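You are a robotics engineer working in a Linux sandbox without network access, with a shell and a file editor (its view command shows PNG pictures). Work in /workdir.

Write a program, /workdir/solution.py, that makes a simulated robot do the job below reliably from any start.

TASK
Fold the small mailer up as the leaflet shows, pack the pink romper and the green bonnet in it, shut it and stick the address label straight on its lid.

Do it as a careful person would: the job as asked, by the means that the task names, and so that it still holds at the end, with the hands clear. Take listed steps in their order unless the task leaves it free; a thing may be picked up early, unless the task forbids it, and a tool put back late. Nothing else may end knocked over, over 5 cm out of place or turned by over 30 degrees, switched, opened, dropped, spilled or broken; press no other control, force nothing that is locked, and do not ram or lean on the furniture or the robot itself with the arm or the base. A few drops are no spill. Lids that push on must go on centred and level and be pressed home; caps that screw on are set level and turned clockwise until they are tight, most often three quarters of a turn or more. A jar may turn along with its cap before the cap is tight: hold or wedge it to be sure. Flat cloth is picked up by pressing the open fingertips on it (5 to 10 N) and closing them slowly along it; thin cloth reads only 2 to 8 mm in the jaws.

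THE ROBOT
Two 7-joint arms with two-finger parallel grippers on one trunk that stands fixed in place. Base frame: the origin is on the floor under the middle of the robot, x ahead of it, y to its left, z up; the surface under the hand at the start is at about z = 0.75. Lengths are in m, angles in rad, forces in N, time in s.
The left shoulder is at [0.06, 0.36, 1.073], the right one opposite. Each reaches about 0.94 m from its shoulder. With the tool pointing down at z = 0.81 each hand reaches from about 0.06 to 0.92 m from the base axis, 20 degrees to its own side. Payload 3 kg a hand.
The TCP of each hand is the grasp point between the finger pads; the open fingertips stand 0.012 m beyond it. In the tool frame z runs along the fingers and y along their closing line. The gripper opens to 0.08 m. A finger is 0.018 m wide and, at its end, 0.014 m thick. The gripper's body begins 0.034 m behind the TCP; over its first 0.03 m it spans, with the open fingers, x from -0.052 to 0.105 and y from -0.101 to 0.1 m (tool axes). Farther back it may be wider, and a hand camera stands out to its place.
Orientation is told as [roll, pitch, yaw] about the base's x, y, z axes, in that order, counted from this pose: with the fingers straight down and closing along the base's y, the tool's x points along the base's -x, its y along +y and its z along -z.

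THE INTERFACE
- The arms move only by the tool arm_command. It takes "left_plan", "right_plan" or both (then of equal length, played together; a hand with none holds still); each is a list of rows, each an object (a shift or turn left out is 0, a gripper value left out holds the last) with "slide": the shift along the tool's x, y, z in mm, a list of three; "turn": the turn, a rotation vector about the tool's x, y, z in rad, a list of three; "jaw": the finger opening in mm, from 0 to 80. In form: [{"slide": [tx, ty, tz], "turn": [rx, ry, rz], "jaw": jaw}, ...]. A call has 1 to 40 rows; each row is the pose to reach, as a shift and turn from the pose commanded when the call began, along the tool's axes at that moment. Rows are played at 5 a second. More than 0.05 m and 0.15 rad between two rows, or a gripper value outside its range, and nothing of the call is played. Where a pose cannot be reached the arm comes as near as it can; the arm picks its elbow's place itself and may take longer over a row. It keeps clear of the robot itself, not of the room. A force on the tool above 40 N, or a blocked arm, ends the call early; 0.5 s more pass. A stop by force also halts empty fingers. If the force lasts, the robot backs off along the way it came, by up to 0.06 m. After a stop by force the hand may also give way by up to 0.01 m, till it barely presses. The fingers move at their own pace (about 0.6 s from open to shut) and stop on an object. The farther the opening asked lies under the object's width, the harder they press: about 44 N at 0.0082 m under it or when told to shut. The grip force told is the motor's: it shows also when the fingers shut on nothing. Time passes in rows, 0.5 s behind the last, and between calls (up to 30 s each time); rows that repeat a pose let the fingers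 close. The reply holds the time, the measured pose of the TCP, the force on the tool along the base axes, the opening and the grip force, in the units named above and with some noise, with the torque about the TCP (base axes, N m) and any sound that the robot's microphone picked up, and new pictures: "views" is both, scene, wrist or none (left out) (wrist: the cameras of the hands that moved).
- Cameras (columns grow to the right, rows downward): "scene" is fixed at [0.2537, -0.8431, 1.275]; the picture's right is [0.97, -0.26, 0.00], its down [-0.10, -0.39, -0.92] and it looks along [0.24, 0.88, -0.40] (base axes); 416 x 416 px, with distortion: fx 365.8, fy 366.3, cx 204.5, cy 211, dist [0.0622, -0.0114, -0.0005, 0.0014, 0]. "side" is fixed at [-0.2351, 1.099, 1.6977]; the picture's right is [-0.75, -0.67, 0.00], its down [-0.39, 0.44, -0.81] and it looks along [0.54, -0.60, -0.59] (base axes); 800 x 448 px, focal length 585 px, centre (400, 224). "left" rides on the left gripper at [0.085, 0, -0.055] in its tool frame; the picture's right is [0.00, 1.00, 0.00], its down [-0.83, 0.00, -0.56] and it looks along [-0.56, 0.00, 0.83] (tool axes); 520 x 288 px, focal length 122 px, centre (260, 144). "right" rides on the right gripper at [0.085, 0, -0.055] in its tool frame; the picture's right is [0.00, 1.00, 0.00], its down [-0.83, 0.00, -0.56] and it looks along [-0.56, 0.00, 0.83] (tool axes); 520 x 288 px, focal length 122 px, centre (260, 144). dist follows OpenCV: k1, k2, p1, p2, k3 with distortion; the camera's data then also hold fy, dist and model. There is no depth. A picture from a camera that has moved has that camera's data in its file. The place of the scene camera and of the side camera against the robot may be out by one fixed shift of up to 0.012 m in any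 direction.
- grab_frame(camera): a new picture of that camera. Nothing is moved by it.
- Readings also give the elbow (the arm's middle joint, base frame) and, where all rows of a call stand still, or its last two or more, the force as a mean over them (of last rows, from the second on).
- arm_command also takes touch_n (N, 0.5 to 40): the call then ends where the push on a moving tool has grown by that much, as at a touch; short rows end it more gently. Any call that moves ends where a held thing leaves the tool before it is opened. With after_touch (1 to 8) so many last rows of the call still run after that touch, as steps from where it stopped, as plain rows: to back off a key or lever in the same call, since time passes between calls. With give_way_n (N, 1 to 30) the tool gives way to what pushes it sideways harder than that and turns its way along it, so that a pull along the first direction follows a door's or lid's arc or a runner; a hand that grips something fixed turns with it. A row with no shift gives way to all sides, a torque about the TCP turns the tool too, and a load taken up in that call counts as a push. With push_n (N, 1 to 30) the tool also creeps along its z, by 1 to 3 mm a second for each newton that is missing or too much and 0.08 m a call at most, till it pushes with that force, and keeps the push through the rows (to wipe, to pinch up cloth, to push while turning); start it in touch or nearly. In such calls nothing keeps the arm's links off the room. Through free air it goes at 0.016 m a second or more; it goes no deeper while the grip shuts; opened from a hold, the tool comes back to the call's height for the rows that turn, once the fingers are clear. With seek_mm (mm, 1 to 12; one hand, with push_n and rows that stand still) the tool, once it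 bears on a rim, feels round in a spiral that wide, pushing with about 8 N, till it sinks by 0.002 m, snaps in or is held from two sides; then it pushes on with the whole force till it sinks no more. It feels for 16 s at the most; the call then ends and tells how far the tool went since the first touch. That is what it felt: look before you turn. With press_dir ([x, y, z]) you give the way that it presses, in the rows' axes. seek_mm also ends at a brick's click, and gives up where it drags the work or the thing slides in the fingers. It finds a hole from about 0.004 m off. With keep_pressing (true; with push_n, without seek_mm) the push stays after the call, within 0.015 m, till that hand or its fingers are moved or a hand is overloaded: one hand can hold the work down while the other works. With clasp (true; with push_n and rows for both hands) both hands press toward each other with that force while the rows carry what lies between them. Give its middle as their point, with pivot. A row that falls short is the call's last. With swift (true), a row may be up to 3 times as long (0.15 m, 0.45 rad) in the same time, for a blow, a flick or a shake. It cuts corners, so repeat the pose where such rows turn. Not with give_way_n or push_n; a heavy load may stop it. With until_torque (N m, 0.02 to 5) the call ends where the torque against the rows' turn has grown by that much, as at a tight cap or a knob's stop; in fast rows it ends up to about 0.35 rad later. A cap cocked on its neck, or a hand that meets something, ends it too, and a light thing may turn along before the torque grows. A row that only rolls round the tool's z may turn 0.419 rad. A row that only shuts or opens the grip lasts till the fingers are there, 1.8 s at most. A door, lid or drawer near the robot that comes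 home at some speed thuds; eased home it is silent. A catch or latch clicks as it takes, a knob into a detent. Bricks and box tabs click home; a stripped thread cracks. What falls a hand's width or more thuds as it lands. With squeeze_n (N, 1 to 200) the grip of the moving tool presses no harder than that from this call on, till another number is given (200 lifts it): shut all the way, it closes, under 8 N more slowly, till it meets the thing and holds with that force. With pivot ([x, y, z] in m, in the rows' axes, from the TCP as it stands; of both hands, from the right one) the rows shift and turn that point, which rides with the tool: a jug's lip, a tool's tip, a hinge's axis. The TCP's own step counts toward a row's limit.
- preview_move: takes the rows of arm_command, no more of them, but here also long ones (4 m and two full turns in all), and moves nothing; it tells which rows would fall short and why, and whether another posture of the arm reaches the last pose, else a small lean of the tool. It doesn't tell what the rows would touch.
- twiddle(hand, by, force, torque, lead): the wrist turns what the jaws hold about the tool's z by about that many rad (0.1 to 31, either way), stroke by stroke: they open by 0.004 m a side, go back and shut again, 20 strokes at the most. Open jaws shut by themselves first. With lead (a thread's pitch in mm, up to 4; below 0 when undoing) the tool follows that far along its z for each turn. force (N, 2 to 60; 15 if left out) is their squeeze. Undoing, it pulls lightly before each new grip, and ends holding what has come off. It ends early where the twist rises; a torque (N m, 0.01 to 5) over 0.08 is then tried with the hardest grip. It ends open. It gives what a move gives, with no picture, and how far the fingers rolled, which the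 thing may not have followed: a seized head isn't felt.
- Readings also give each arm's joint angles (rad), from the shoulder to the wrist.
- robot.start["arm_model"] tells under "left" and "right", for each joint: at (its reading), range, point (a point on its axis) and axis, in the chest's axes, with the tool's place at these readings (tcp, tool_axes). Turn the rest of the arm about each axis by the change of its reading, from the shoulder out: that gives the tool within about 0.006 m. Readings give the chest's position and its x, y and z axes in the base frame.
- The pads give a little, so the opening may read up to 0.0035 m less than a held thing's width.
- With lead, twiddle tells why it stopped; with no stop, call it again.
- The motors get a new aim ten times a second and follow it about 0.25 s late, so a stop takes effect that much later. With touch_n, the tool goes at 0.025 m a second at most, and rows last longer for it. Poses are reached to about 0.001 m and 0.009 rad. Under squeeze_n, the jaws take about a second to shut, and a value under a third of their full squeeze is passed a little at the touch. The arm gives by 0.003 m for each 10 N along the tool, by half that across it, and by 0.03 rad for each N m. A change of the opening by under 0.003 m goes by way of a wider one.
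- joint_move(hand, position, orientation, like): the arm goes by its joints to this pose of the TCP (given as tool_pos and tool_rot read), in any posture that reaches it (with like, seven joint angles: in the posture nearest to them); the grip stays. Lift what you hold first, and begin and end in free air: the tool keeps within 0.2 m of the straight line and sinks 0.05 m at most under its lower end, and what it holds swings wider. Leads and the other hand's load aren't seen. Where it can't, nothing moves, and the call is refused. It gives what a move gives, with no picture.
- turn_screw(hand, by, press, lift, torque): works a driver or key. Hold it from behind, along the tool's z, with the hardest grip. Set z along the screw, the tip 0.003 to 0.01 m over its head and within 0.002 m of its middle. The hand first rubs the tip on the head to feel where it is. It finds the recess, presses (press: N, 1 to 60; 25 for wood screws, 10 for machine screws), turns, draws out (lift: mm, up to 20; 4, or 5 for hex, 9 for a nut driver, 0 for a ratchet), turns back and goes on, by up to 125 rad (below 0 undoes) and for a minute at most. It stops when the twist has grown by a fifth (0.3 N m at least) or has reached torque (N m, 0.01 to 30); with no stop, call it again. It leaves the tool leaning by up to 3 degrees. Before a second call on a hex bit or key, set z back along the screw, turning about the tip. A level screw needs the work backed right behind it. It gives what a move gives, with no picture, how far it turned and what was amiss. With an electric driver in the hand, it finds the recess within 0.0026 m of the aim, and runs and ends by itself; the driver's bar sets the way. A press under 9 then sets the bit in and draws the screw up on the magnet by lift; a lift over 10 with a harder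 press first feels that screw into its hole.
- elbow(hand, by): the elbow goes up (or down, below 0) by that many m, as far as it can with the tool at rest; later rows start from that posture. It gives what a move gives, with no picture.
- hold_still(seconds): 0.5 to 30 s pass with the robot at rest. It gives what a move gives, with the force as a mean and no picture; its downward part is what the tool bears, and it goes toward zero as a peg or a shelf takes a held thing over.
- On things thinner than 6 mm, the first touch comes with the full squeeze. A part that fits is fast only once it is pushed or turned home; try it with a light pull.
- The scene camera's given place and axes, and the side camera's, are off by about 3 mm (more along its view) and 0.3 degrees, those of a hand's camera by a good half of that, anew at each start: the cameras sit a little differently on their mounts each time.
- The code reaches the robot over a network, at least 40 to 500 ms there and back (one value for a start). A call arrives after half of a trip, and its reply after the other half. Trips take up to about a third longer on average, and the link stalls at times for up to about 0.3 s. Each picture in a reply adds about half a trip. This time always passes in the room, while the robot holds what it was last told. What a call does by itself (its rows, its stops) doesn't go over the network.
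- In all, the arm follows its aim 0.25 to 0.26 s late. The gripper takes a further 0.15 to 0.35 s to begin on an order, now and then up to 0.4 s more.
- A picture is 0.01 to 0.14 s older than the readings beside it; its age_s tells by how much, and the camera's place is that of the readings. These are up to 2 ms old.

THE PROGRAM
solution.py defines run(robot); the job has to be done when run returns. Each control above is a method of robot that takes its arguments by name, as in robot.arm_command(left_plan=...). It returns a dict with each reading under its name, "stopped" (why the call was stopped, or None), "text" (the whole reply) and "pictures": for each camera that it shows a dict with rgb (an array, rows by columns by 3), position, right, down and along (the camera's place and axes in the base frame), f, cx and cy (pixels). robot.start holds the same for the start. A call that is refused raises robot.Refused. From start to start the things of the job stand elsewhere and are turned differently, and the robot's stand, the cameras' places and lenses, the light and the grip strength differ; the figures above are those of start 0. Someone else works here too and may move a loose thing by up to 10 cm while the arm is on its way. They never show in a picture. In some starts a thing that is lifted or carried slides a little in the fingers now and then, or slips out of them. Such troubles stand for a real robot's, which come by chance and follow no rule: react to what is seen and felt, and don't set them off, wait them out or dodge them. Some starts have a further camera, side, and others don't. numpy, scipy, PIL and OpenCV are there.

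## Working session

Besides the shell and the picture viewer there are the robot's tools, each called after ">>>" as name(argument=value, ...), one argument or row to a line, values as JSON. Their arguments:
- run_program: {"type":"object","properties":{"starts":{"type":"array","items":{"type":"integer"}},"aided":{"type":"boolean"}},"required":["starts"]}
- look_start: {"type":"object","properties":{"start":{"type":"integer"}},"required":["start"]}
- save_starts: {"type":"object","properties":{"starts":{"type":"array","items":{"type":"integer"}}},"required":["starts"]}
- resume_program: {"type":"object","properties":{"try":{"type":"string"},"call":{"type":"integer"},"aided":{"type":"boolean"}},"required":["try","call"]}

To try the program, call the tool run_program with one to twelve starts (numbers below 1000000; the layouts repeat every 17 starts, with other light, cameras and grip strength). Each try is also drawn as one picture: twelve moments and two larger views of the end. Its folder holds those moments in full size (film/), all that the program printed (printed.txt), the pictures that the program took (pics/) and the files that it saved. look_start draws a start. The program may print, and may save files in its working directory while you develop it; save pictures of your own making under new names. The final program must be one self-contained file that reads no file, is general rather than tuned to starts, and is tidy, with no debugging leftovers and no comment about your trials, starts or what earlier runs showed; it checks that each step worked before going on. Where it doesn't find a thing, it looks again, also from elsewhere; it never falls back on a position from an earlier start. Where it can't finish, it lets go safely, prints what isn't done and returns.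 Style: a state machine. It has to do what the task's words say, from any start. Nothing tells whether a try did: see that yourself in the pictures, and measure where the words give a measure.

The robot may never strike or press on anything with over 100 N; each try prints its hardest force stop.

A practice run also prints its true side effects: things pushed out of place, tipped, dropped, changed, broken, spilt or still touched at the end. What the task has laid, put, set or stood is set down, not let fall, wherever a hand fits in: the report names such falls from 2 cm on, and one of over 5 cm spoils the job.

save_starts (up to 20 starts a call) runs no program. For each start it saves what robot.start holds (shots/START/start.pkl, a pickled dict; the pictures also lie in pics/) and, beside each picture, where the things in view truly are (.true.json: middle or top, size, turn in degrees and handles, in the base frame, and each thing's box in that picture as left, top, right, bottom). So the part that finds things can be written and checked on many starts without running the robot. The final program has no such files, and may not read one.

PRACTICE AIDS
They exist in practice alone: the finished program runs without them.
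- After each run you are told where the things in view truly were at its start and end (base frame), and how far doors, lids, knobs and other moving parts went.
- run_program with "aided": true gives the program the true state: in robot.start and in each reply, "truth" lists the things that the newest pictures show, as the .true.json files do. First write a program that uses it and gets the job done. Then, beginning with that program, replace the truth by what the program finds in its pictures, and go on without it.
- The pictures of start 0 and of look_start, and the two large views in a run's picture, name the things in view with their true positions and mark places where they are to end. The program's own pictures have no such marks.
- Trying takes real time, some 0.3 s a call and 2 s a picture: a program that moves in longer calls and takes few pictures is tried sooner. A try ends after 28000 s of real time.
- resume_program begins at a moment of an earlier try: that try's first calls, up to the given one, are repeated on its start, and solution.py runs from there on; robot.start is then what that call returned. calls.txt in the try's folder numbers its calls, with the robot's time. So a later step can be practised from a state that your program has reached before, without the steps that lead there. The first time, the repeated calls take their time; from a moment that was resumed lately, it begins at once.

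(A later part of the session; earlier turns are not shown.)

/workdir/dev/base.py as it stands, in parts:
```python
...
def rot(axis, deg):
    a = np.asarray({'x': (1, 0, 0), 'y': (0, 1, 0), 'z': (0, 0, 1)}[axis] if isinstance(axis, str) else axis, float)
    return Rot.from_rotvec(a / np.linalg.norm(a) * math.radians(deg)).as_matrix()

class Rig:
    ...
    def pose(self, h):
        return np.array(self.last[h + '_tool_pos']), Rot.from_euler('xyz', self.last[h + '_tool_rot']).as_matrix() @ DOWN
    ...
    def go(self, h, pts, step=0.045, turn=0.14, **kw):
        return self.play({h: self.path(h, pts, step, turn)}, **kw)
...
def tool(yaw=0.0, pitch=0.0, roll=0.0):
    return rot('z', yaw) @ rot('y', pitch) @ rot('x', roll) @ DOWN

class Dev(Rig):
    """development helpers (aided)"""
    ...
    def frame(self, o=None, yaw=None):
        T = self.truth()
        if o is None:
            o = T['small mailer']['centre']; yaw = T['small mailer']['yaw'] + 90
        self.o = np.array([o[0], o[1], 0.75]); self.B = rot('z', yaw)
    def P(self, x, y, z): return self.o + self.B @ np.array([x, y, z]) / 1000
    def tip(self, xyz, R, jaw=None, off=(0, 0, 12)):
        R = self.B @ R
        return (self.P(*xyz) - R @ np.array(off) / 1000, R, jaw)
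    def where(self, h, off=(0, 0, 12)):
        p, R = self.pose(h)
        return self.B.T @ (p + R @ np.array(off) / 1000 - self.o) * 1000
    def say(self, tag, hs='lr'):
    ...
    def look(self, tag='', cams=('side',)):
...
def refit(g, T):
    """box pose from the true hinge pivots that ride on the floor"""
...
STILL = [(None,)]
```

```bash
cd /workdir && ls && cat dev/base.py dev/model.py dev/e2.py clear.py
```

```text
clear.py
dev
mont.py
pics
runs
shots
solution.py
start0
v
vis.py
import math
import numpy as np
import cv2
from scipy.spatial.transform import Rotation as Rot, Slerp

DOWN = np.diag([-1.0, 1.0, -1.0])

def rot(axis, deg):
    a = np.asarray({'x': (1, 0, 0), 'y': (0, 1, 0), 'z': (0, 0, 1)}[axis] if isinstance(axis, str) else axis, float)
    return Rot.from_rotvec(a / np.linalg.norm(a) * math.radians(deg)).as_matrix()

class Rig:
    def __init__(self, robot):
        self.robot = robot
        self.last = robot.start
        self.cmd = {}
        self.jaw = {}
        for h in ('left', 'right'):
            self.sync(h)
            self.jaw[h] = min(80.0, self.last[h + '_width'] * 1000)
    def pose(self, h):
        return np.array(self.last[h + '_tool_pos']), Rot.from_euler('xyz', self.last[h + '_tool_rot']).as_matrix() @ DOWN
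    def sync(self, h):
        self.cmd[h] = self.pose(h)
    def path(self, h, pts, step=0.045, turn=0.14):
        """pts: list of (p,R,jaw) -> dense list"""
        p0, R0 = self.cmd[h]; j0 = self.jaw[h]
        out = []
        for w in pts:
            p, R, j = (list(w) + [None, None])[:3]
            p = p0 if p is None else np.asarray(p, float)
            R = R0 if R is None else R
            j = j0 if j is None else j
            rv = Rot.from_matrix(R0.T @ R).as_rotvec()
            n = max(1, math.ceil(np.linalg.norm(p - p0) / step - 1e-6), math.ceil(np.linalg.norm(rv) / turn - 1e-6))
            for k in range(1, n + 1):
                out.append((p0 + (p - p0) * k / n, R0 @ Rot.from_rotvec(rv * k / n).as_matrix(), j))
            p0, R0, j0 = p, R, j
        return out
    def play(self, paths, views=None, **kw):
        n = max(len(p) for p in paths.values())
        paths = {h: p + [p[-1]] * (n - len(p)) for h, p in paths.items()}
        for a in range(0, n, 40):
            args = dict(kw)
            for h, p in paths.items():
                p0, R0 = self.cmd[h]
                args[h + '_plan'] = [{'slide': (R0.T @ (q - p0) * 1000).round(3).tolist(),
                                      'turn': Rot.from_matrix(R0.T @ R).as_rotvec().round(5).tolist(), 'jaw': float(j)} for q, R, j in p[a:a + 40]]
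            if views and a + 40 >= n: args['views'] = views
            self.last = self.robot.arm_command(**args)
            for h, p in paths.items():
                q, R, j = p[a:a + 40][-1]
                self.cmd[h] = (q, R); self.jaw[h] = j
                short = h + ' hand out of reach' in self.last['text']
                if short: print('SHORT', [l for l in self.last['text'].split('\n') if 'reach' in l])
                if self.last['stopped'] or short or 'push_n' in kw or 'give_way_n' in kw: self.sync(h)
            if self.last['stopped'] or 'out of reach' in self.last['text']: break
        return self.last
    def go(self, h, pts, step=0.045, turn=0.14, **kw):
        return self.play({h: self.path(h, pts, step, turn)}, **kw)
    def both(self, lp, rp, step=0.045, turn=0.14, **kw):
        return self.play({'left': self.path('left', lp, step, turn), 'right': self.path('right', rp, step, turn)}, **kw)

def tool(yaw=0.0, pitch=0.0, roll=0.0):
    return rot('z', yaw) @ rot('y', pitch) @ rot('x', roll) @ DOWN

class Dev(Rig):
    """development helpers (aided)"""
    def truth(self):
        return {t['name'].replace('small mailer ', ''): t for t in self.last.get('truth', [])}
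    def frame(self, o=None, yaw=None):
        T = self.truth()
        if o is None:
            o = T['small mailer']['centre']; yaw = T['small mailer']['yaw'] + 90
        self.o = np.array([o[0], o[1], 0.75]); self.B = rot('z', yaw)
    def P(self, x, y, z): return self.o + self.B @ np.array([x, y, z]) / 1000
    def tip(self, xyz, R, jaw=None, off=(0, 0, 12)):
        R = self.B @ R
        return (self.P(*xyz) - R @ np.array(off) / 1000, R, jaw)
    def where(self, h, off=(0, 0, 12)):
        p, R = self.pose(h)
        return self.B.T @ (p + R @ np.array(off) / 1000 - self.o) * 1000
    def say(self, tag, hs='lr'):
        hs = [h for h in ('left', 'right') if h[0] in hs]
        open('log.txt', 'a').write('## %s\n%s\n' % (tag, self.last['text']))
        s = '%s t=%.0f' % (tag, self.last['t'])
        for h in hs:
            s += ' %s(%.1f %.1f %.1f) F(%.1f %.1f %.1f) w%.1f g%.0f' % (h[0], *self.where(h), *(self.B.T @ self.last[h + '_wrist_force']), self.last[h + '_width'] * 1000, self.last[h + '_finger_force'])
        if self.last['stopped']: s += ' STOP ' + str(self.last['stopped'])[11:130]
        for l in self.last['text'].split('\n'):
            if 'sound' in l or 'click' in l or 'heard' in l: s += ' | ' + l
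        print(s)
    def look(self, tag='', cams=('side',)):
        T = {}
        keep = self.last
        for c in cams:
            self.last = self.robot.grab_frame(camera=c); T.update(self.truth())
        self.last = keep
        ab = lambda n: ''.join(w[0] for w in n.split())
        s = ' '.join('%s=%.0f' % (ab(n), t['now']) for n, t in sorted(T.items()) if 'now' in t and n != 'front flap' and abs(t['now']) > 0.6)
        if 'small mailer' in T:
            m = T['small mailer']; s += ' box%s yaw%.0f tilt%d' % (np.round(self.B.T @ (np.array(m['centre']) - self.o) * 1000).tolist(), m['yaw'] + 90, m['tilt'])
        print('  LOOK', tag, s)
        return T

TRUE_NAME = {'small mailer': 'floor', 'front wall': 'front', 'back wall': 'back', 'lid': 'lid', 'tuck flap': 'tuck'}
for _s in ('left', 'right'):
    for _a, _b in (('front ear', 'front ear'), ('back ear', 'back ear'), ('lid wing', 'wing'), ('outer wall', 'outer'), ('wall top', 'top'), ('inner wall', 'inner')):
        TRUE_NAME[_s + ' ' + _a] = _s + ' ' + _b

def refit(g, T):
    """box pose from the true hinge pivots that ride on the floor"""
    ref = {'small mailer': (0, 0), 'front wall': (-48.5, 0), 'back wall': (48.5, 0), 'left outer wall': (0, 103.3), 'right outer wall': (0, -103.3)}
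    for s, k in (('left', 1), ('right', -1)):
        if abs(T.get(s + ' outer wall', {'now': 9})['now']) < 3: ref[s + ' wall top'] = (0, 168.3 * k); ref[s + ' inner wall'] = (0, 175.3 * k)
    A = np.array([ref[n] for n in ref if n in T], float); W = np.array([T[n].get('pivot', T[n]['centre'])[:2] for n in ref if n in T]) * 1000
    if len(A) == 0: print('refit: nothing seen'); return
    a, w = A - A.mean(0), W - W.mean(0)
    yaw = math.degrees(math.atan2((a[:, 0] * w[:, 1] - a[:, 1] * w[:, 0]).sum(), (a * w).sum())) if len(A) > 2 else T['small mailer']['yaw'] + 90
    g.frame((W.mean(0) - rot('z', yaw)[:2, :2] @ A.mean(0)) / 1000, yaw)
    print('  frame %.4f %.4f %.1f n=%d' % (g.o[0], g.o[1], yaw, len(A)))
STILL = [(None,)]

# The blank, in mm. Box frame: origin on the table under the floor's middle, x towards the lid, y left, z up.
CARD = 2.5
HALF_X, HALF_Y, WALL = 48.5, 103.3, 65.0

def _rect(x0, x1, y0, y1):
    return [(x0, y0), (x1, y0), (x1, y1), (x0, y1)]

def _panels():
    """name: (parent, point on the hinge, outward direction, outline), all as the blank lies flat."""
    panels = {
        'floor': (None, (0, 0), (1, 0), _rect(-48.5, 48.5, -103.3, 103.3)),
        'front': ('floor', (-48.5, 0), (-1, 0), [(-48.5, -100), (-48.5, 100), (-113.5, 100), (-113.5, 10.5), (-106, 7.5),
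                                                 (-103, 0), (-106, -7.5), (-113.5, -10.5), (-113.5, -100)]),
        'back': ('floor', (48.5, 0), (1, 0), _rect(48.5, 113.5, -100, 100)),
        'lid': ('back', (113.5, 0), (1, 0), _rect(113.5, 207, -91.5, 91.5)),
        'tuck': ('lid', (207, 0), (1, 0), [(207, -87), (246, -87), (256, -84.3), (263.3, -77), (266, -67), (266, 67),
                                           (263.3, 77), (256, 84.3), (246, 87), (207, 87)]),
    }
    ear = [(51.5, 100), (111, 100), (111, 119), (95.5, 144), (54.5, 144), (51.5, 140)]
    wing = [(115, 91.5), (200, 91.5), (181, 147.5), (156, 147.5), (141, 135.5), (128, 121), (119.5, 106.5)]
    for side, s in (('left', 1), ('right', -1)):
        for name, parent, y, outline in (
                ('front ear', 'front', 100, [(-a, b) for a, b in ear]), ('back ear', 'back', 100, ear),
                ('wing', 'lid', 91.5, wing), ('outer', 'floor', 103.3, _rect(-49.5, 49.5, 103.3, 168.3)),
                ('top', side + ' outer', 168.3, _rect(-45.5, 45.5, 168.3, 175.3)),
                ('inner', side + ' top', 175.3, [(-45.5, 175.3), (45.5, 175.3), (42.5, 238.5), (-42.5, 238.5)])):
            panels[side + ' ' + name] = (parent, (0, s * y), (0, s), [(a, s * b) for a, b in outline])
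    return panels

PANELS = _panels()

def panel_frames(angles):
    """name: (R, t), which carry a point of the flat blank to its folded place in the box frame."""
    frames = {}
    for name, (parent, hinge, out, _) in PANELS.items():
        if parent is None:
            frames[name] = (np.eye(3), np.zeros(3))
            continue
        turn = rot((out[1], -out[0], 0), angles.get(name, 0.0))
        pivot = np.array([hinge[0], hinge[1], CARD / 2])
        R, t = frames[parent]
        frames[name] = (R @ turn, R @ (pivot - turn @ pivot) + t)
    return frames
def run(robot):
    g = Dev(robot); g.frame((0.4882,-0.049), -1.0)
    h='right'; Y=-45
    R=tool(0)
    def two(x,z,**k): g.both([g.tip((x,205,z),R,0)],[g.tip((x,-205,z),R,0)],**k)
    two(62,150); two(62,6); two(62,0,step=0.002); g.say('down')
    two(25,0,step=0.003); g.say('pulled'); two(30,2); 
    g.both([g.tip((30,205,150),R),g.tip((0,350,250), R)],[g.tip((30,-205,80),R,80),g.tip((-60,Y,80),tool(90))]); T=g.look('',('right',))
    dx=(g.B.T@(np.array(T['small mailer']['centre'])-g.o))[0]*1000
    if dx>-18: return
    g.frame(T['small mailer']['centre'], T['small mailer']['yaw']+90)
    def at(al, z, jaw=None):
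        # pivot: inner finger's near corner for al<0, far corner for al>0
        R=rot('y',al)@tool(90)
        return g.tip((-36,Y,z),R,jaw,off=(0,-41,12)) if al<0 else g.tip((-22,Y,z),R,jaw,off=(0,-55,12))
    g.go(h, [at(-8,40), at(-8,6)])
    g.go(h, [at(-8,-2)]+[(None,)]*2, step=0.001); g.say('press','r')
    g.go(h, [(None,None,60)], squeeze_n=7); g.say('squeeze','r'); g.look('',('right',))
    for al in (0,7,14,21,28):
        g.go(h, [at(al,-2-max(al,0)/15)]+[(None,)]*2, step=0.002, turn=0.03); g.say('al%d'%al,'r'); print('   tq',g.last['right_wrist_torque'][1]); T=g.look('',('right',))
        if g.last['right_finger_force']<2: return
    p,R = g.cmd[h]
    g.go(h, [(None,None,80),(p+g.B@np.array([0,0,0.008]),R),(p+g.B@np.array([0,0,0.09]),R,80)], step=0.01); g.say('up','r'); g.look('released',('right',))
    robot.hold_still(seconds=10); g.look('10s',('right',))
exec(open('/workdir/dev/base.py').read()); exec(open('/workdir/dev/model.py').read())
def _box(x0,x1,y0,y1,z0,z1,s=4):
    ax=[np.linspace(a,b,max(2,int(abs(b-a)/s)+1)) for a,b in ((x0,x1),(y0,y1),(z0,z1))]
    G=np.stack(np.meshgrid(*ax,indexing='ij'),-1); m=np.ones(G.shape[:3],bool); m[1:-1,1:-1,1:-1]=False
    return G[m]
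def _cyl(r,z0,z1):
    a,z=np.meshgrid(np.linspace(0,6.283,50),np.arange(z0,z1,6.)); return np.stack([r*np.cos(a),r*np.sin(a),z],-1).reshape(-1,3)
_palm=_box(-1,1,-101,101,-105,-34,0.2)[::1] if False else None
def _mk():
    p=_box(-20,20,-101,101,-105,-34); p[:,0]*=1+0.55*np.clip((-34-p[:,2])/60,0,1)*(1-0.8*(np.abs(p[:,1])/101)**1)
    cam=_box(-15,15,-15,15,-14,14)@rot('y',-34).T+[95,0,-66]
    rod=np.linspace([35,0,-92],[85,0,-72],20); rod=np.vstack([rod+[0,a,b] for a in(-4,4) for b in(-4,4)])
    pil=_box(30,98,-22,22,-140,-108)@rot('z',-135).T
    return dict(palm=p,blk=_box(-52,-30,-18,18,-79,-42),cam=np.vstack([cam,rod]),l7=_cyl(45,-155,-105),pilot=pil,l6=_cyl(55,-290,-155))
_BODY=_mk()
def hand_pts(jaw):
    d=dict(_BODY)
    for s,n in((1,'f+'),(-1,'f-')):
        t=_box(-9,9,0,15,-5,12,2); u=_box(-10,10,0,15,-34,-5,2); u[:,1]+=11*np.clip((-5-u[:,2])/19,0,1)
        for q,k in((t,'tip'),(u,'fin')):
            q=q.copy(); q[:,1]=s*(q[:,1]+jaw/2); d[k+n[1]]=q
    return d
def poly_d(P,poly):
    A=np.array(poly,float); Bv=np.roll(A,-1,0); E=Bv-A; D=P[:,None,:]-A
    t=np.clip((D*E).sum(-1)/(E*E).sum(-1),0,1); d=np.linalg.norm(D-t[...,None]*E,axis=-1).min(1)
    c=((A[:,1]>P[:,None,1])!=(Bv[:,1]>P[:,None,1]))&(P[:,None,0]<A[:,0]+(P[:,None,1]-A[:,1])*E[:,0]/np.where(E[:,1]==0,1e-9,E[:,1]))
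    return np.where(c.sum(1)%2==1,0,d)
def clearance(tip,R,jaw,angles,off=(0,0,12),lim=8,boxes=(),skip=()):
    """tip: box-frame place of tool point off. returns {(part,panel): mm} under lim"""
    F=panel_frames(angles); out={}
    for n,q in hand_pts(jaw).items():
        W=(q-np.array(off))@R.T+np.array(tip)
        if W[:,2].min()<lim and n[:3]!='tip': out[(n,'table')]=W[:,2].min()
        for bn,lo,hi in boxes:
            d=np.linalg.norm(np.maximum(0,np.maximum(np.array(lo)-W,W-np.array(hi))),axis=1).min()
            if d<lim+8: out[(n,bn)]=d
        for pn,(Rp,t) in F.items():
            if pn in skip: continue
            L=(W-t)@Rp; dz=np.maximum(0,np.abs(L[:,2]-1.25)-1.25); m=dz<lim
            if not m.any(): continue
            d=np.hypot(poly_d(L[m,:2],PANELS[pn][3]),dz[m]).min()
            if d<lim: out[(n,pn)]=d
    return out
def show(tag,*a,**k):
    print(tag,' '.join('%s/%s:%.0f'%(p[0],p[1].replace(' ','_'),d) for p,d in sorted(clearance(*a,**k).items(),key=lambda x:x[1])))
FEEDER=[('feeder',(-110,-460,0),(110,-285,77))]
```

```bash
cd /workdir && ls -la runs 2>/dev/null | head -30; ls start0 start0/pics; cat vis.py mont.py; ls v | head -80
```

```text
total 56
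drwxr-xr-x 14 agent agent 4096 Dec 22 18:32 .
drwxr-xr-x  8 agent agent 4096 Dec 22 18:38 ..
drwxr-xr-x  4 agent agent 4096 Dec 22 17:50 002_start0
drwxr-xr-x  4 agent agent 4096 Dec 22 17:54 003_start0
drwxr-xr-x  4 agent agent 4096 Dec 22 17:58 004_start9
drwxr-xr-x  4 agent agent 4096 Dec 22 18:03 005_start9
drwxr-xr-x  4 agent agent 4096 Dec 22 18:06 006_start9
drwxr-xr-x  4 agent agent 4096 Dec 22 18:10 007_start9
drwxr-xr-x  4 agent agent 4096 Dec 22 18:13 008_start9
drwxr-xr-x  4 agent agent 4096 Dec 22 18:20 009_start9
drwxr-xr-x  4 agent agent 4096 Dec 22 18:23 010_start9
drwxr-xr-x  4 agent agent 4096 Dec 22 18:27 011_start9
drwxr-xr-x  4 agent agent 4096 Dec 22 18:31 012_start9
drwxr-xr-x  4 agent agent 4096 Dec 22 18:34 013_start9
start0:
pics

start0/pics:
000_left.json
000_left.png
000_right.json
000_right.png
000_scene.json
000_scene.png
000_side.json
000_side.png
import json, cv2, numpy as np
def load(f):
    c=json.load(open(f[:-4]+'.json')); c={k:(np.array(v,float) if isinstance(v,list) else v) for k,v in c.items()}
    c['rgb']=cv2.imread(f)[:,:,::-1].copy(); return c
def project(c,P):
    d=np.asarray(P,float)-c['position']; z=d@c['along']; x=(d@c['right'])/z; y=(d@c['down'])/z
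    if 'dist' in c and c['dist'] is not None:
        k1,k2,p1,p2,k3=c['dist']; r2=x*x+y*y; s=1+k1*r2+k2*r2*r2+k3*r2**3
        x,y=x*s+2*p1*x*y+p2*(r2+2*x*x), y*s+p1*(r2+2*y*y)+2*p2*x*y
    u=np.stack([c['cx']+c['f']*x,c['cy']+c.get('fy',c['f'])*y],-1); u[z<=0]=-1e4
    return u
def plane(c,o,ex,ey,w,h,res):
    a,b=np.meshgrid((np.arange(w)-w/2)*res,(np.arange(h)-h/2)*res)
    P=np.asarray(o)+a[...,None]*np.asarray(ex)+b[...,None]*np.asarray(ey)
    u=(project(c,P)-0.5).astype(np.float32)
    return cv2.remap(c['rgb'][:,:,::-1],u[...,0],u[...,1],cv2.INTER_CUBIC)
import sys, cv2, numpy as np
def mont(files, out, cols=2, scale=1.0, labels=True):
    ims=[cv2.imread(f) if isinstance(f,str) else f for f in files]
    ims=[cv2.resize(i,None,fx=scale,fy=scale,interpolation=cv2.INTER_CUBIC if scale>1 else cv2.INTER_AREA) for i in ims]
    h=max(i.shape[0] for i in ims); w=max(i.shape[1] for i in ims)
    rows=(len(ims)+cols-1)//cols
    M=np.zeros((rows*h,cols*w,3),np.uint8)
    for k,i in enumerate(ims):
        r,c=divmod(k,cols); M[r*h:r*h+i.shape[0],c*w:c*w+i.shape[1]]=i
        if labels and isinstance(files[k],str):
            cv2.putText(M,'/'.join(files[k].split('/')[-3:]),(c*w+4,r*h+14),0,0.45,(0,0,255),1)
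    cv2.imwrite(out,M)
if __name__=='__main__':
    mont(sys.argv[4:],sys.argv[1],int(sys.argv[2]),float(sys.argv[3]))
a.png
b.png
```

View /workdir/start0/pics/000_side.png

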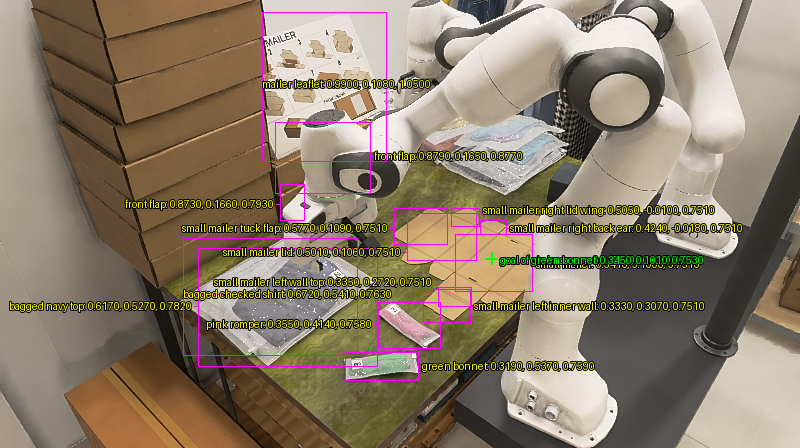

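```bash
cd /workdir && ls runs/013_start9 runs/013_start9/* | head -80; cat runs/013_start9/calls.txt; cat runs/013_start9/printed.txt; ls runs/002_start0/pics runs/003_start0/pics; cat shots/9/pics/*side*.true.json | head -c 5000
```

```text
runs/013_start9/calls.txt
runs/013_start9/film.png
runs/013_start9/log.txt
runs/013_start9/printed.txt
runs/013_start9/solution.py

runs/013_start9:
calls.txt
film
film.png
log.txt
pics
printed.txt
solution.py

runs/013_start9/film:
00_0s.png
01_8s.png
02_8s.png
03_14s.png
04_23s.png
05_23s.png
06_28s.png
07_28s.png
08_35s.png
09_51s.png
10_51s.png
11_51s.png

runs/013_start9/pics:
000_left.json
000_left.png
000_right.json
000_right.png
000_scene.json
000_scene.png
000_side.json
000_side.png
008_right.json
008_right.png
014_right.json
014_right.png
016_right.json
016_right.png
018_right.json
018_right.png
021_right.json
021_right.png
023_right.json
023_right.png
026_right.json
026_right.png
028_right.json
028_right.png
031_right.json
031_right.png
1 2.0 s arm_command
2 3.5 s arm_command
3 4.8 s arm_command
4 8.2 s arm_command
5 9.1 s arm_command
6 12.6 s arm_command
7 12.8 s grab_frame
8 14.3 s arm_command
9 17.0 s arm_command
10 22.7 s arm_command
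11 22.9 s grab_frame
12 25.2 s arm_command
13 25.4 s grab_frame
14 27.6 s arm_command
15 27.8 s grab_frame
16 30.1 s arm_command
17 30.3 s grab_frame
18 32.5 s arm_command
19 32.7 s grab_frame
20 35.0 s arm_command
21 35.2 s grab_frame
22 39.7 s arm_command
23 39.9 s grab_frame
24 50.8 s hold_still
25 51.0 s grab_frame
down t=5 l(61.8 205.4 0.3) F(0.3 0.2 0.9) w0.4 g31 r(61.9 -205.0 0.3) F(-0.4 -0.4 0.5) w0.0 g28
pulled t=8 l(25.0 205.1 0.3) F(-0.3 -0.0 0.0) w0.4 g30 r(25.0 -205.0 0.3) F(-0.6 0.5 0.0) w0.0 g26
  LOOK   box[-29.0, -1.0, 2.0] yaw-1 tilt0
press t=17 r(-75.9 -44.7 -3.4) F(-2.5 -2.1 10.6) w79.5 g0
squeeze t=23 r(-74.3 -44.4 -3.1) F(-0.6 -2.7 11.6) w75.0 g6
  LOOK   box[-0.0, 1.0, 1.0] yaw-1 tilt0
al0 t=25 r(-75.1 -44.2 2.0) F(1.6 0.2 9.5) w74.5 g5
   tq -0.51
  LOOK  fw=8 box[-0.0, 2.0, 1.0] yaw-1 tilt0
al7 t=28 r(-75.0 -44.3 7.3) F(-1.4 -0.9 8.1) w73.3 g6
   tq -0.7
  LOOK  fw=15 box[-0.0, 2.0, 1.0] yaw-1 tilt0
al14 t=30 r(-73.7 -44.4 13.4) F(-0.4 -0.4 6.6) w72.0 g6
   tq -0.61
  LOOK  fw=24 box[-0.0, 2.0, 1.0] yaw-1 tilt0
al21 t=32 r(-72.0 -44.4 19.2) F(-0.5 1.6 7.2) w69.6 g5
   tq -0.52
  LOOK  fw=34 box[-0.0, 2.0, 1.0] yaw-1 tilt0
al28 t=35 r(-69.2 -44.6 24.5) F(-0.7 1.1 8.3) w67.2 g4
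   tq -0.46
  LOOK  fw=43 box[-0.0, 2.0, 1.0] yaw-1 tilt0
up t=40 r(-70.2 -45.3 111.8) F(-0.7 -0.9 -0.6) w80.0 g0
  LOOK released fw=18 row=1 box[9.0, 2.0, 2.0] yaw0 tilt0
  LOOK 10s fw=18 row=1 box[9.0, 2.0, 2.0] yaw0 tilt0
runs/002_start0/pics:
000_left.json
000_left.png
000_right.json
000_right.png
000_scene.json
000_scene.png
000_side.json
000_side.png
001_right.json
001_right.png
002_right.json
002_right.png
003_right.json
003_right.png
004_right.json
004_right.png
006_right.json
006_right.png
007_right.json
007_right.png
009_right.json
009_right.png
010_right.json
010_right.png
011_right.json
011_right.png
013_right.json
013_right.png
014_right.json
014_right.png
016_right.json
016_right.png
016_scene.json
016_scene.png

runs/003_start0/pics:
000_left.json
000_left.png
000_right.json
000_right.png
000_scene.json
000_scene.png
000_side.json
000_side.png
004_left.json
004_left.png
005_left.json
005_left.png
006_left.json
006_left.png
007_left.json
007_left.png
012_right.json
012_right.png
014_right.json
014_right.png
015_right.json
015_right.png
016_right.json
016_right.png
019_right.json
019_right.png
020_right.json
020_right.png
021_right.json
021_right.png
023_right.json
023_right.png
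024_right.json
024_right.png
026_right.json
026_right.png
027_right.json
027_right.png
027_scene.json
027_scene.png
{"time_s": 0.0, "things": [{"name": "small mailer", "centre": [0.488, -0.049, 0.751], "size": [0.206, 0.097, 0.003], "yaw": -91.0, "tilt": 0, "foot_top_z": [0.75, 0.753], "box": [322, 244, 374, 291]}, {"name": "pink romper", "centre": [0.526, 0.274, 0.758], "size": [0.148, 0.053, 0.017], "yaw": 7.0, "tilt": 0, "foot_top_z": [0.75, 0.767], "box": [306, 200, 351, 218]}, {"name": "small mailer inside", "top": [0.492, -0.049, 0.753], "size": [0.162, 0.07], "yaw": -91.0}, {"name": "green bonnet", "centre": [0.495, 0.393, 0.759], "size": [0.148, 0.053, 0.018], "yaw": 9.0, "tilt": 3, "foot_top_z": [0.748, 0.769], "box": [288, 185, 329, 202]}, {"name": "address label", "centre": [0.458, -0.452, 0.825], "size": [0.06, 0.08, 0.0], "yaw": -81.0, "tilt": 0, "foot_top_z": [0.824, 0.826], "box": [367, 327, 407, 355]}, {"name": "small mailer left inner wall", "centre": [0.492, 0.158, 0.751], "handles": [[0.492, 0.182, 0.751]], "moves": "turns", "axis": [1.0, -0.02, 0.0], "pivot": [0.491, 0.126, 0.751], "now": -0.0, "shut_open": [90.0, 0.0], "box": [313, 222, 345, 238]}, {"name": "small mailer left wall top", "centre": [0.491, 0.123, 0.751], "moves": "turns", "axis": [1.0, -0.02, 0.0], "pivot": [0.491, 0.119, 0.751], "now": -0.0, "shut_open": [90.0, 0.0], "box": [318, 232, 346, 238]}, {"name": "small mailer left outer wall", "centre": [0.49, 0.087, 0.751], "moves": "turns", "axis": [1.0, -0.02, 0.0], "pivot": [0.49, 0.054, 0.751], "now": -0.0, "shut_open": [90.0, 0.0], "box": [317, 232, 353, 250]}, {"name": "small mailer left back ear", "centre": [0.57, 0.071, 0.751], "handles": [[0.566, 0.086, 0.751]], "moves": "turns", "axis": [1.0, -0.02, 0.0], "pivot": [0.572, 0.049, 0.751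], "now": 0.0, "shut_open": [90.0, 0.0], "box": [350, 234, 372, 244]}, {"name": "small mailer right back ear", "centre": [0.565, -0.171, 0.751], "handles": [[0.561, -0.187, 0.751]], "moves": "turns", "axis": [-1.0, 0.02, 0.0], "pivot": [0.568, -0.15, 0.751], "now": 0.0, "shut_open": [90.0, 0.0], "box": [375, 277, 396, 291]}, {"name": "small mailer right lid wing", "centre": [0.646, -0.167, 0.751], "handles": [[0.654, -0.192, 0.751]], "moves": "turns", "axis": [-1.0, 0.02, 0.0], "pivot": [0.645, -0.144, 0.751], "now": 0.0, "shut_open": [90.0, 0.0], "box": [395, 269, 423, 284]}, {"name": "small mailer left front ear", "centre": [0.411, 0.074, 0.751], "handles": [[0.415, 0.089, 0.751]], "moves": "turns", "axis": [1.0, -0.02, 0.0], "pivot": [0.408, 0.053, 0.751], "now": -0.0, "shut_open": [90.0, 0.0], "box": [302, 243, 322, 255]}, {"name": "small mailer right wall top", "centre": [0.485, -0.221, 0.751], "moves": "turns", "axis": [-1.0, 0.02, 0.0], "pivot": [0.485, -0.217, 0.751], "now": -0.0, "shut_open": [90.0, 0.0], "box": [350, 297, 381, 306]}, {"name": "small mailer right inner wall", "centre": [0.484, -0.256, 0.751], "handles": [[0.484, -0.28, 0.751]], "moves": "turns", "axis": [-1.0, 0.02, 0.0], "pivot": [0.485, -0.224, 0.751], "now": -0.0, "shut_open": [90.0, 0.0], "box": [350, 298, 389, 321]}, {"name": "small mailer right outer wall", "centre": [0.485, -0.185, 0.751], "moves": "turns", "axis": [-1.0, 0.02, 0.0], "pivot": [0.486, -0.152, 0.751], "now": -0.0, "shut_open": [90.0, 0.0], "box": [342, 283, 383, 306]}, {"name": "small mailer left lid wing", "centre": [0.65, 0.064, 0.751], "handles": [[0.659, 0.088, 0.751]], "moves": "turns", "axis": [1.0, -0.02, 0.0], "pivot": [0.648, 0.04, 0.751], "now": 0.0, "shut_open": [90.0, 0.0], "box": [374, 228, 399, 241]}]}
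```

```bash
cd /workdir
cat >> dev/base.py <<'EOF'

def moment(g, h, point, axis):
    """torque on the tool about a line of the box frame"""
    p, _ = g.pose(h)
    return float((np.array(g.last[h + '_wrist_torque']) + np.cross(p - g.P(*point), g.last[h + '_wrist_force'])) @ (g.B @ np.array(axis, float)))
EOF
cat > dev/e3.py <<'EOF'
def run(robot):
    g = Dev(robot); g.frame((0.468,-0.047), 0.0)
    h='right'; Y=-45
    T=g.look('',('right','side')); refit(g,T); a0=T['front wall']['now']
    def along(a): return np.array([-math.cos(math.radians(a)),0,math.sin(math.radians(a))])
    H=np.array([-48.5,Y,1.25])
    def held(a,s,dz=0,jaw=None): return g.tip(H+along(a)*s+[0,0,dz],rot('y',a-90)@tool(90),jaw)
    E=62; R=rot('y',E-90)@tool(90)
    edge=H+along(a0)*65
    # lower pad (tool +y side is toward the robot) 3 mm off the edge, 17 deep
    def fork(back,jaw): return g.tip(edge+along(E)*back,R,jaw,off=(0,11,12-17))
    g.go(h,[fork(45,28),fork(0,28)],step=0.03); g.say('fork','r'); g.look('',('right',))
    g.go(h,[(None,None,0)],squeeze_n=6); g.say('light','r'); g.look('',('right',))
    g.go(h,[held(E,48,6)],step=0.008); g.say('risen','r'); g.look('',('right',))
    g.go(h,[(None,None,0)]*4,squeeze_n=200); g.say('full','r'); g.look('',('right',))
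    g.go(h,[held(E,48,-8)],step=0.002,touch_n=3); g.say('touch','r')
    s=(g.where(h)[2]-1.25)/math.sin(math.radians(E)); print('s',s)
    for a in (75,90,105,115,105,95,88):
        g.go(h,[held(a,s,1)]+STILL*3,turn=0.09); g.say('a%d M%.2f'%(a,moment(g,h,H,(0,1,0))),'r')
        if a in(115,): g.look('',('right',))
    g.go(h,[(None,None,40),held(88,s+50,1)],step=0.02); g.say('out','r'); g.look('',('right','side'))
EOF
cat dev/base.py dev/e3.py > solution.py
```

```text
(no output)
```

>>> resume_program(
  try="013_start9",
  call=23,
  aided=true,
)

```text
start 9: the program ran to its end; ended at 70 s after 22 calls; force stops 1, the hardest at 40 N; side effects: none; picture: runs/014_start9/film.png
truly, at the start (base frame, m): small mailer middle [0.488, -0.049, 0.751], turned -91.0 degrees; pink romper middle [0.526, 0.274, 0.758], turned 7.0 degrees; small mailer inside top [0.492, -0.049, 0.753], turned -91.0 degrees; green bonnet middle [0.495, 0.393, 0.759], turned 9.0 degrees; address label middle [0.458, -0.452, 0.825], turned -81.0 degrees; small mailer left inner wall middle [0.492, 0.158, 0.751], turned to -0.0 degrees (shut 90.0, open 0.0); small mailer left wall top middle [0.491, 0.123, 0.751], turned to -0.0 degrees (shut 90.0, open 0.0); small mailer left outer wall middle [0.49, 0.087, 0.751], turned to -0.0 degrees (shut 90.0, open 0.0); small mailer left back ear middle [0.57, 0.071, 0.751], turned to 0.0 degrees (shut 90.0, open 0.0); small mailer right back ear middle [0.565, -0.171, 0.751], turned to 0.0 degrees (shut 90.0, open 0.0); small mailer right lid wing middle [0.646, -0.167, 0.751], turned to 0.0 degrees (shut 90.0, open 0.0); small mailer left front ear middle [0.411, 0.074, 0.751], turned to -0.0 degrees (shut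 90.0, open 0.0); small mailer right wall top middle [0.485, -0.221, 0.751], turned to -0.0 degrees (shut 90.0, open 0.0); small mailer right inner wall middle [0.484, -0.256, 0.751], turned to -0.0 degrees (shut 90.0, open 0.0); small mailer right outer wall middle [0.485, -0.185, 0.751], turned to -0.0 degrees (shut 90.0, open 0.0); small mailer left lid wing middle [0.65, 0.064, 0.751], turned to 0.0 degrees (shut 90.0, open 0.0)
truly, at the end (base frame, m): small mailer middle [0.49, -0.047, 0.752], turned -89.0 degrees; pink romper middle [0.526, 0.274, 0.758], turned 7.0 degrees; small mailer inside top [0.494, -0.047, 0.753], turned -89.0 degrees; green bonnet middle [0.495, 0.393, 0.759], turned 9.0 degrees; address label middle [0.458, -0.452, 0.825], turned -81.0 degrees; small mailer front wall middle [0.411, -0.048, 0.761], turned to 16.5 degrees (shut 90.0, open 0.0); small mailer right front ear middle [0.413, -0.169, 0.76], turned to 0.0 degrees (shut 90.0, open 0.0); small mailer right outer wall middle [0.492, -0.183, 0.752], turned to 0.0 degrees (shut 90.0, open 0.0); small mailer right wall top middle [0.492, -0.219, 0.752], turned to -0.0 degrees (shut 90.0, open 0.0); small mailer left front ear middle [0.411, 0.073, 0.76], turned to 0.0 degrees (shut 90.0, open 0.0); small mailer back wall middle [0.572, -0.046, 0.752], turned to -0.2 degrees (shut 90.0, open 0.0); small mailer right back ear middle [0.571, -0.167, 0.752], turned to 0.1 degrees (shut 90.0, open 0.0); small mailer right inner wall middle [0.492, -0.254, 0.752], turned to -0.0 degrees (shut 90.0, open 0.0); small mailer left outer wall middle [0.489, 0.089, 0.752], turned to 0.0 degrees (shut 90.0, open 0.0); small mailer left back ear middle [0.569, 0.075, 0.752], turned to 0.0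 degrees (shut 90.0, open 0.0); small mailer left wall top middle [0.489, 0.125, 0.752], turned to -0.1 degrees (shut 90.0, open 0.0)
truly, parts that move: small mailer left inner wall turns from 90 (shut) to 0 (open) degrees: -0 at the start, -0 to -0 on the way, 0 at the end; small mailer left wall top turns from 90 (shut) to 0 (open) degrees: -0 at the start, -0.1 to -0 on the way, -0.1 at the end; small mailer left outer wall turns from 90 (shut) to 0 (open) degrees: -0 at the start, -0 to 0.1 on the way, 0 at the end; small mailer left back ear turns from 90 (shut) to 0 (open) degrees: 0 at the start, 0 to 0 on the way, 0 at the end; small mailer right back ear turns from 90 (shut) to 0 (open) degrees: 0 at the start, 0 to 0.1 on the way, 0.1 at the end; small mailer right lid wing turns from 90 (shut) to 0 (open) degrees: 0 at the start, 0 to 0 on the way, 0 at the end; small mailer left front ear turns from 90 (shut) to 0 (open) degrees: -0 at the start, -0 to -0 on the way, 0 at the end; small mailer right wall top turns from 90 (shut) to 0 (open) degrees: -0 at the start, -0 to -0 on the way, -0 at the end
  LOOK  fw=18 row=1 box[0.0, 0.0, 2.0] yaw0 tilt0
  frame 0.4683 -0.0466 -0.5 n=8
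fork t=44 r(-94.5 -44.5 12.6) F(-0.9 -1.1 3.6) w51.9 g0 STOP row 9 (right hand): the force on the tool passed its limit at 40 N (the readings are from after the stop); the commande
  LOOK  fw=18 row=1 box[-0.0, -0.0, 2.0] yaw0 tilt0
light t=48 r(-94.2 -44.5 13.4) F(0.0 -0.4 1.3) w15.9 g3
  LOOK  fw=19 box[3.0, 1.0, 1.0] yaw0 tilt0
risen t=49 r(-87.7 -45.8 21.9) F(0.7 -0.1 -0.3) w13.1 g0 STOP row 3 (right hand): the held thing left the tool; the commanded pose is now the measured one
  LOOK  fw=19 box[20.0, -0.0, 2.0] yaw1 tilt0
full t=51 r(-87.6 -45.5 22.2) F(-0.3 0.3 1.1) w0.1 g30
  LOOK  fw=16 box[22.0, -0.0, 2.0] yaw1 tilt0
touch t=54 r(-71.5 -44.9 35.8) F(0.6 0.5 0.6) w0.1 g30
s 39.12478195220305
a75 M0.01 t=56 r(-58.8 -44.6 40.5) F(0.0 0.0 0.3) w0.1 g30
a90 M0.01 t=58 r(-49.5 -44.6 41.5) F(-0.4 -0.1 -0.4) w0.1 g30
a105 M0.01 t=60 r(-39.4 -44.1 40.1) F(-0.5 0.1 -0.1) w0.1 g30
a115 M0.04 t=62 r(-32.3 -45.0 37.9) F(1.4 0.0 -0.3) w0.1 g31
  LOOK  fw=16 box[22.0, -0.0, 2.0] yaw1 tilt0
a105 M-0.03 t=64 r(-38.7 -44.5 40.4) F(-0.4 0.4 0.1) w0.1 g31
a95 M0.06 t=66 r(-46.2 -44.3 41.6) F(0.7 0.1 0.1) w0.1 g30
a88 M-0.01 t=68 r(-50.7 -44.7 41.5) F(0.4 0.5 -0.4) w0.1 g31
out t=70 r(-52.8 -45.3 91.0) F(-0.2 -1.0 -1.4) w40.2 g0
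  LOOK  fw=16 box[22.0, -0.0, 2.0] yaw1 tilt0
```

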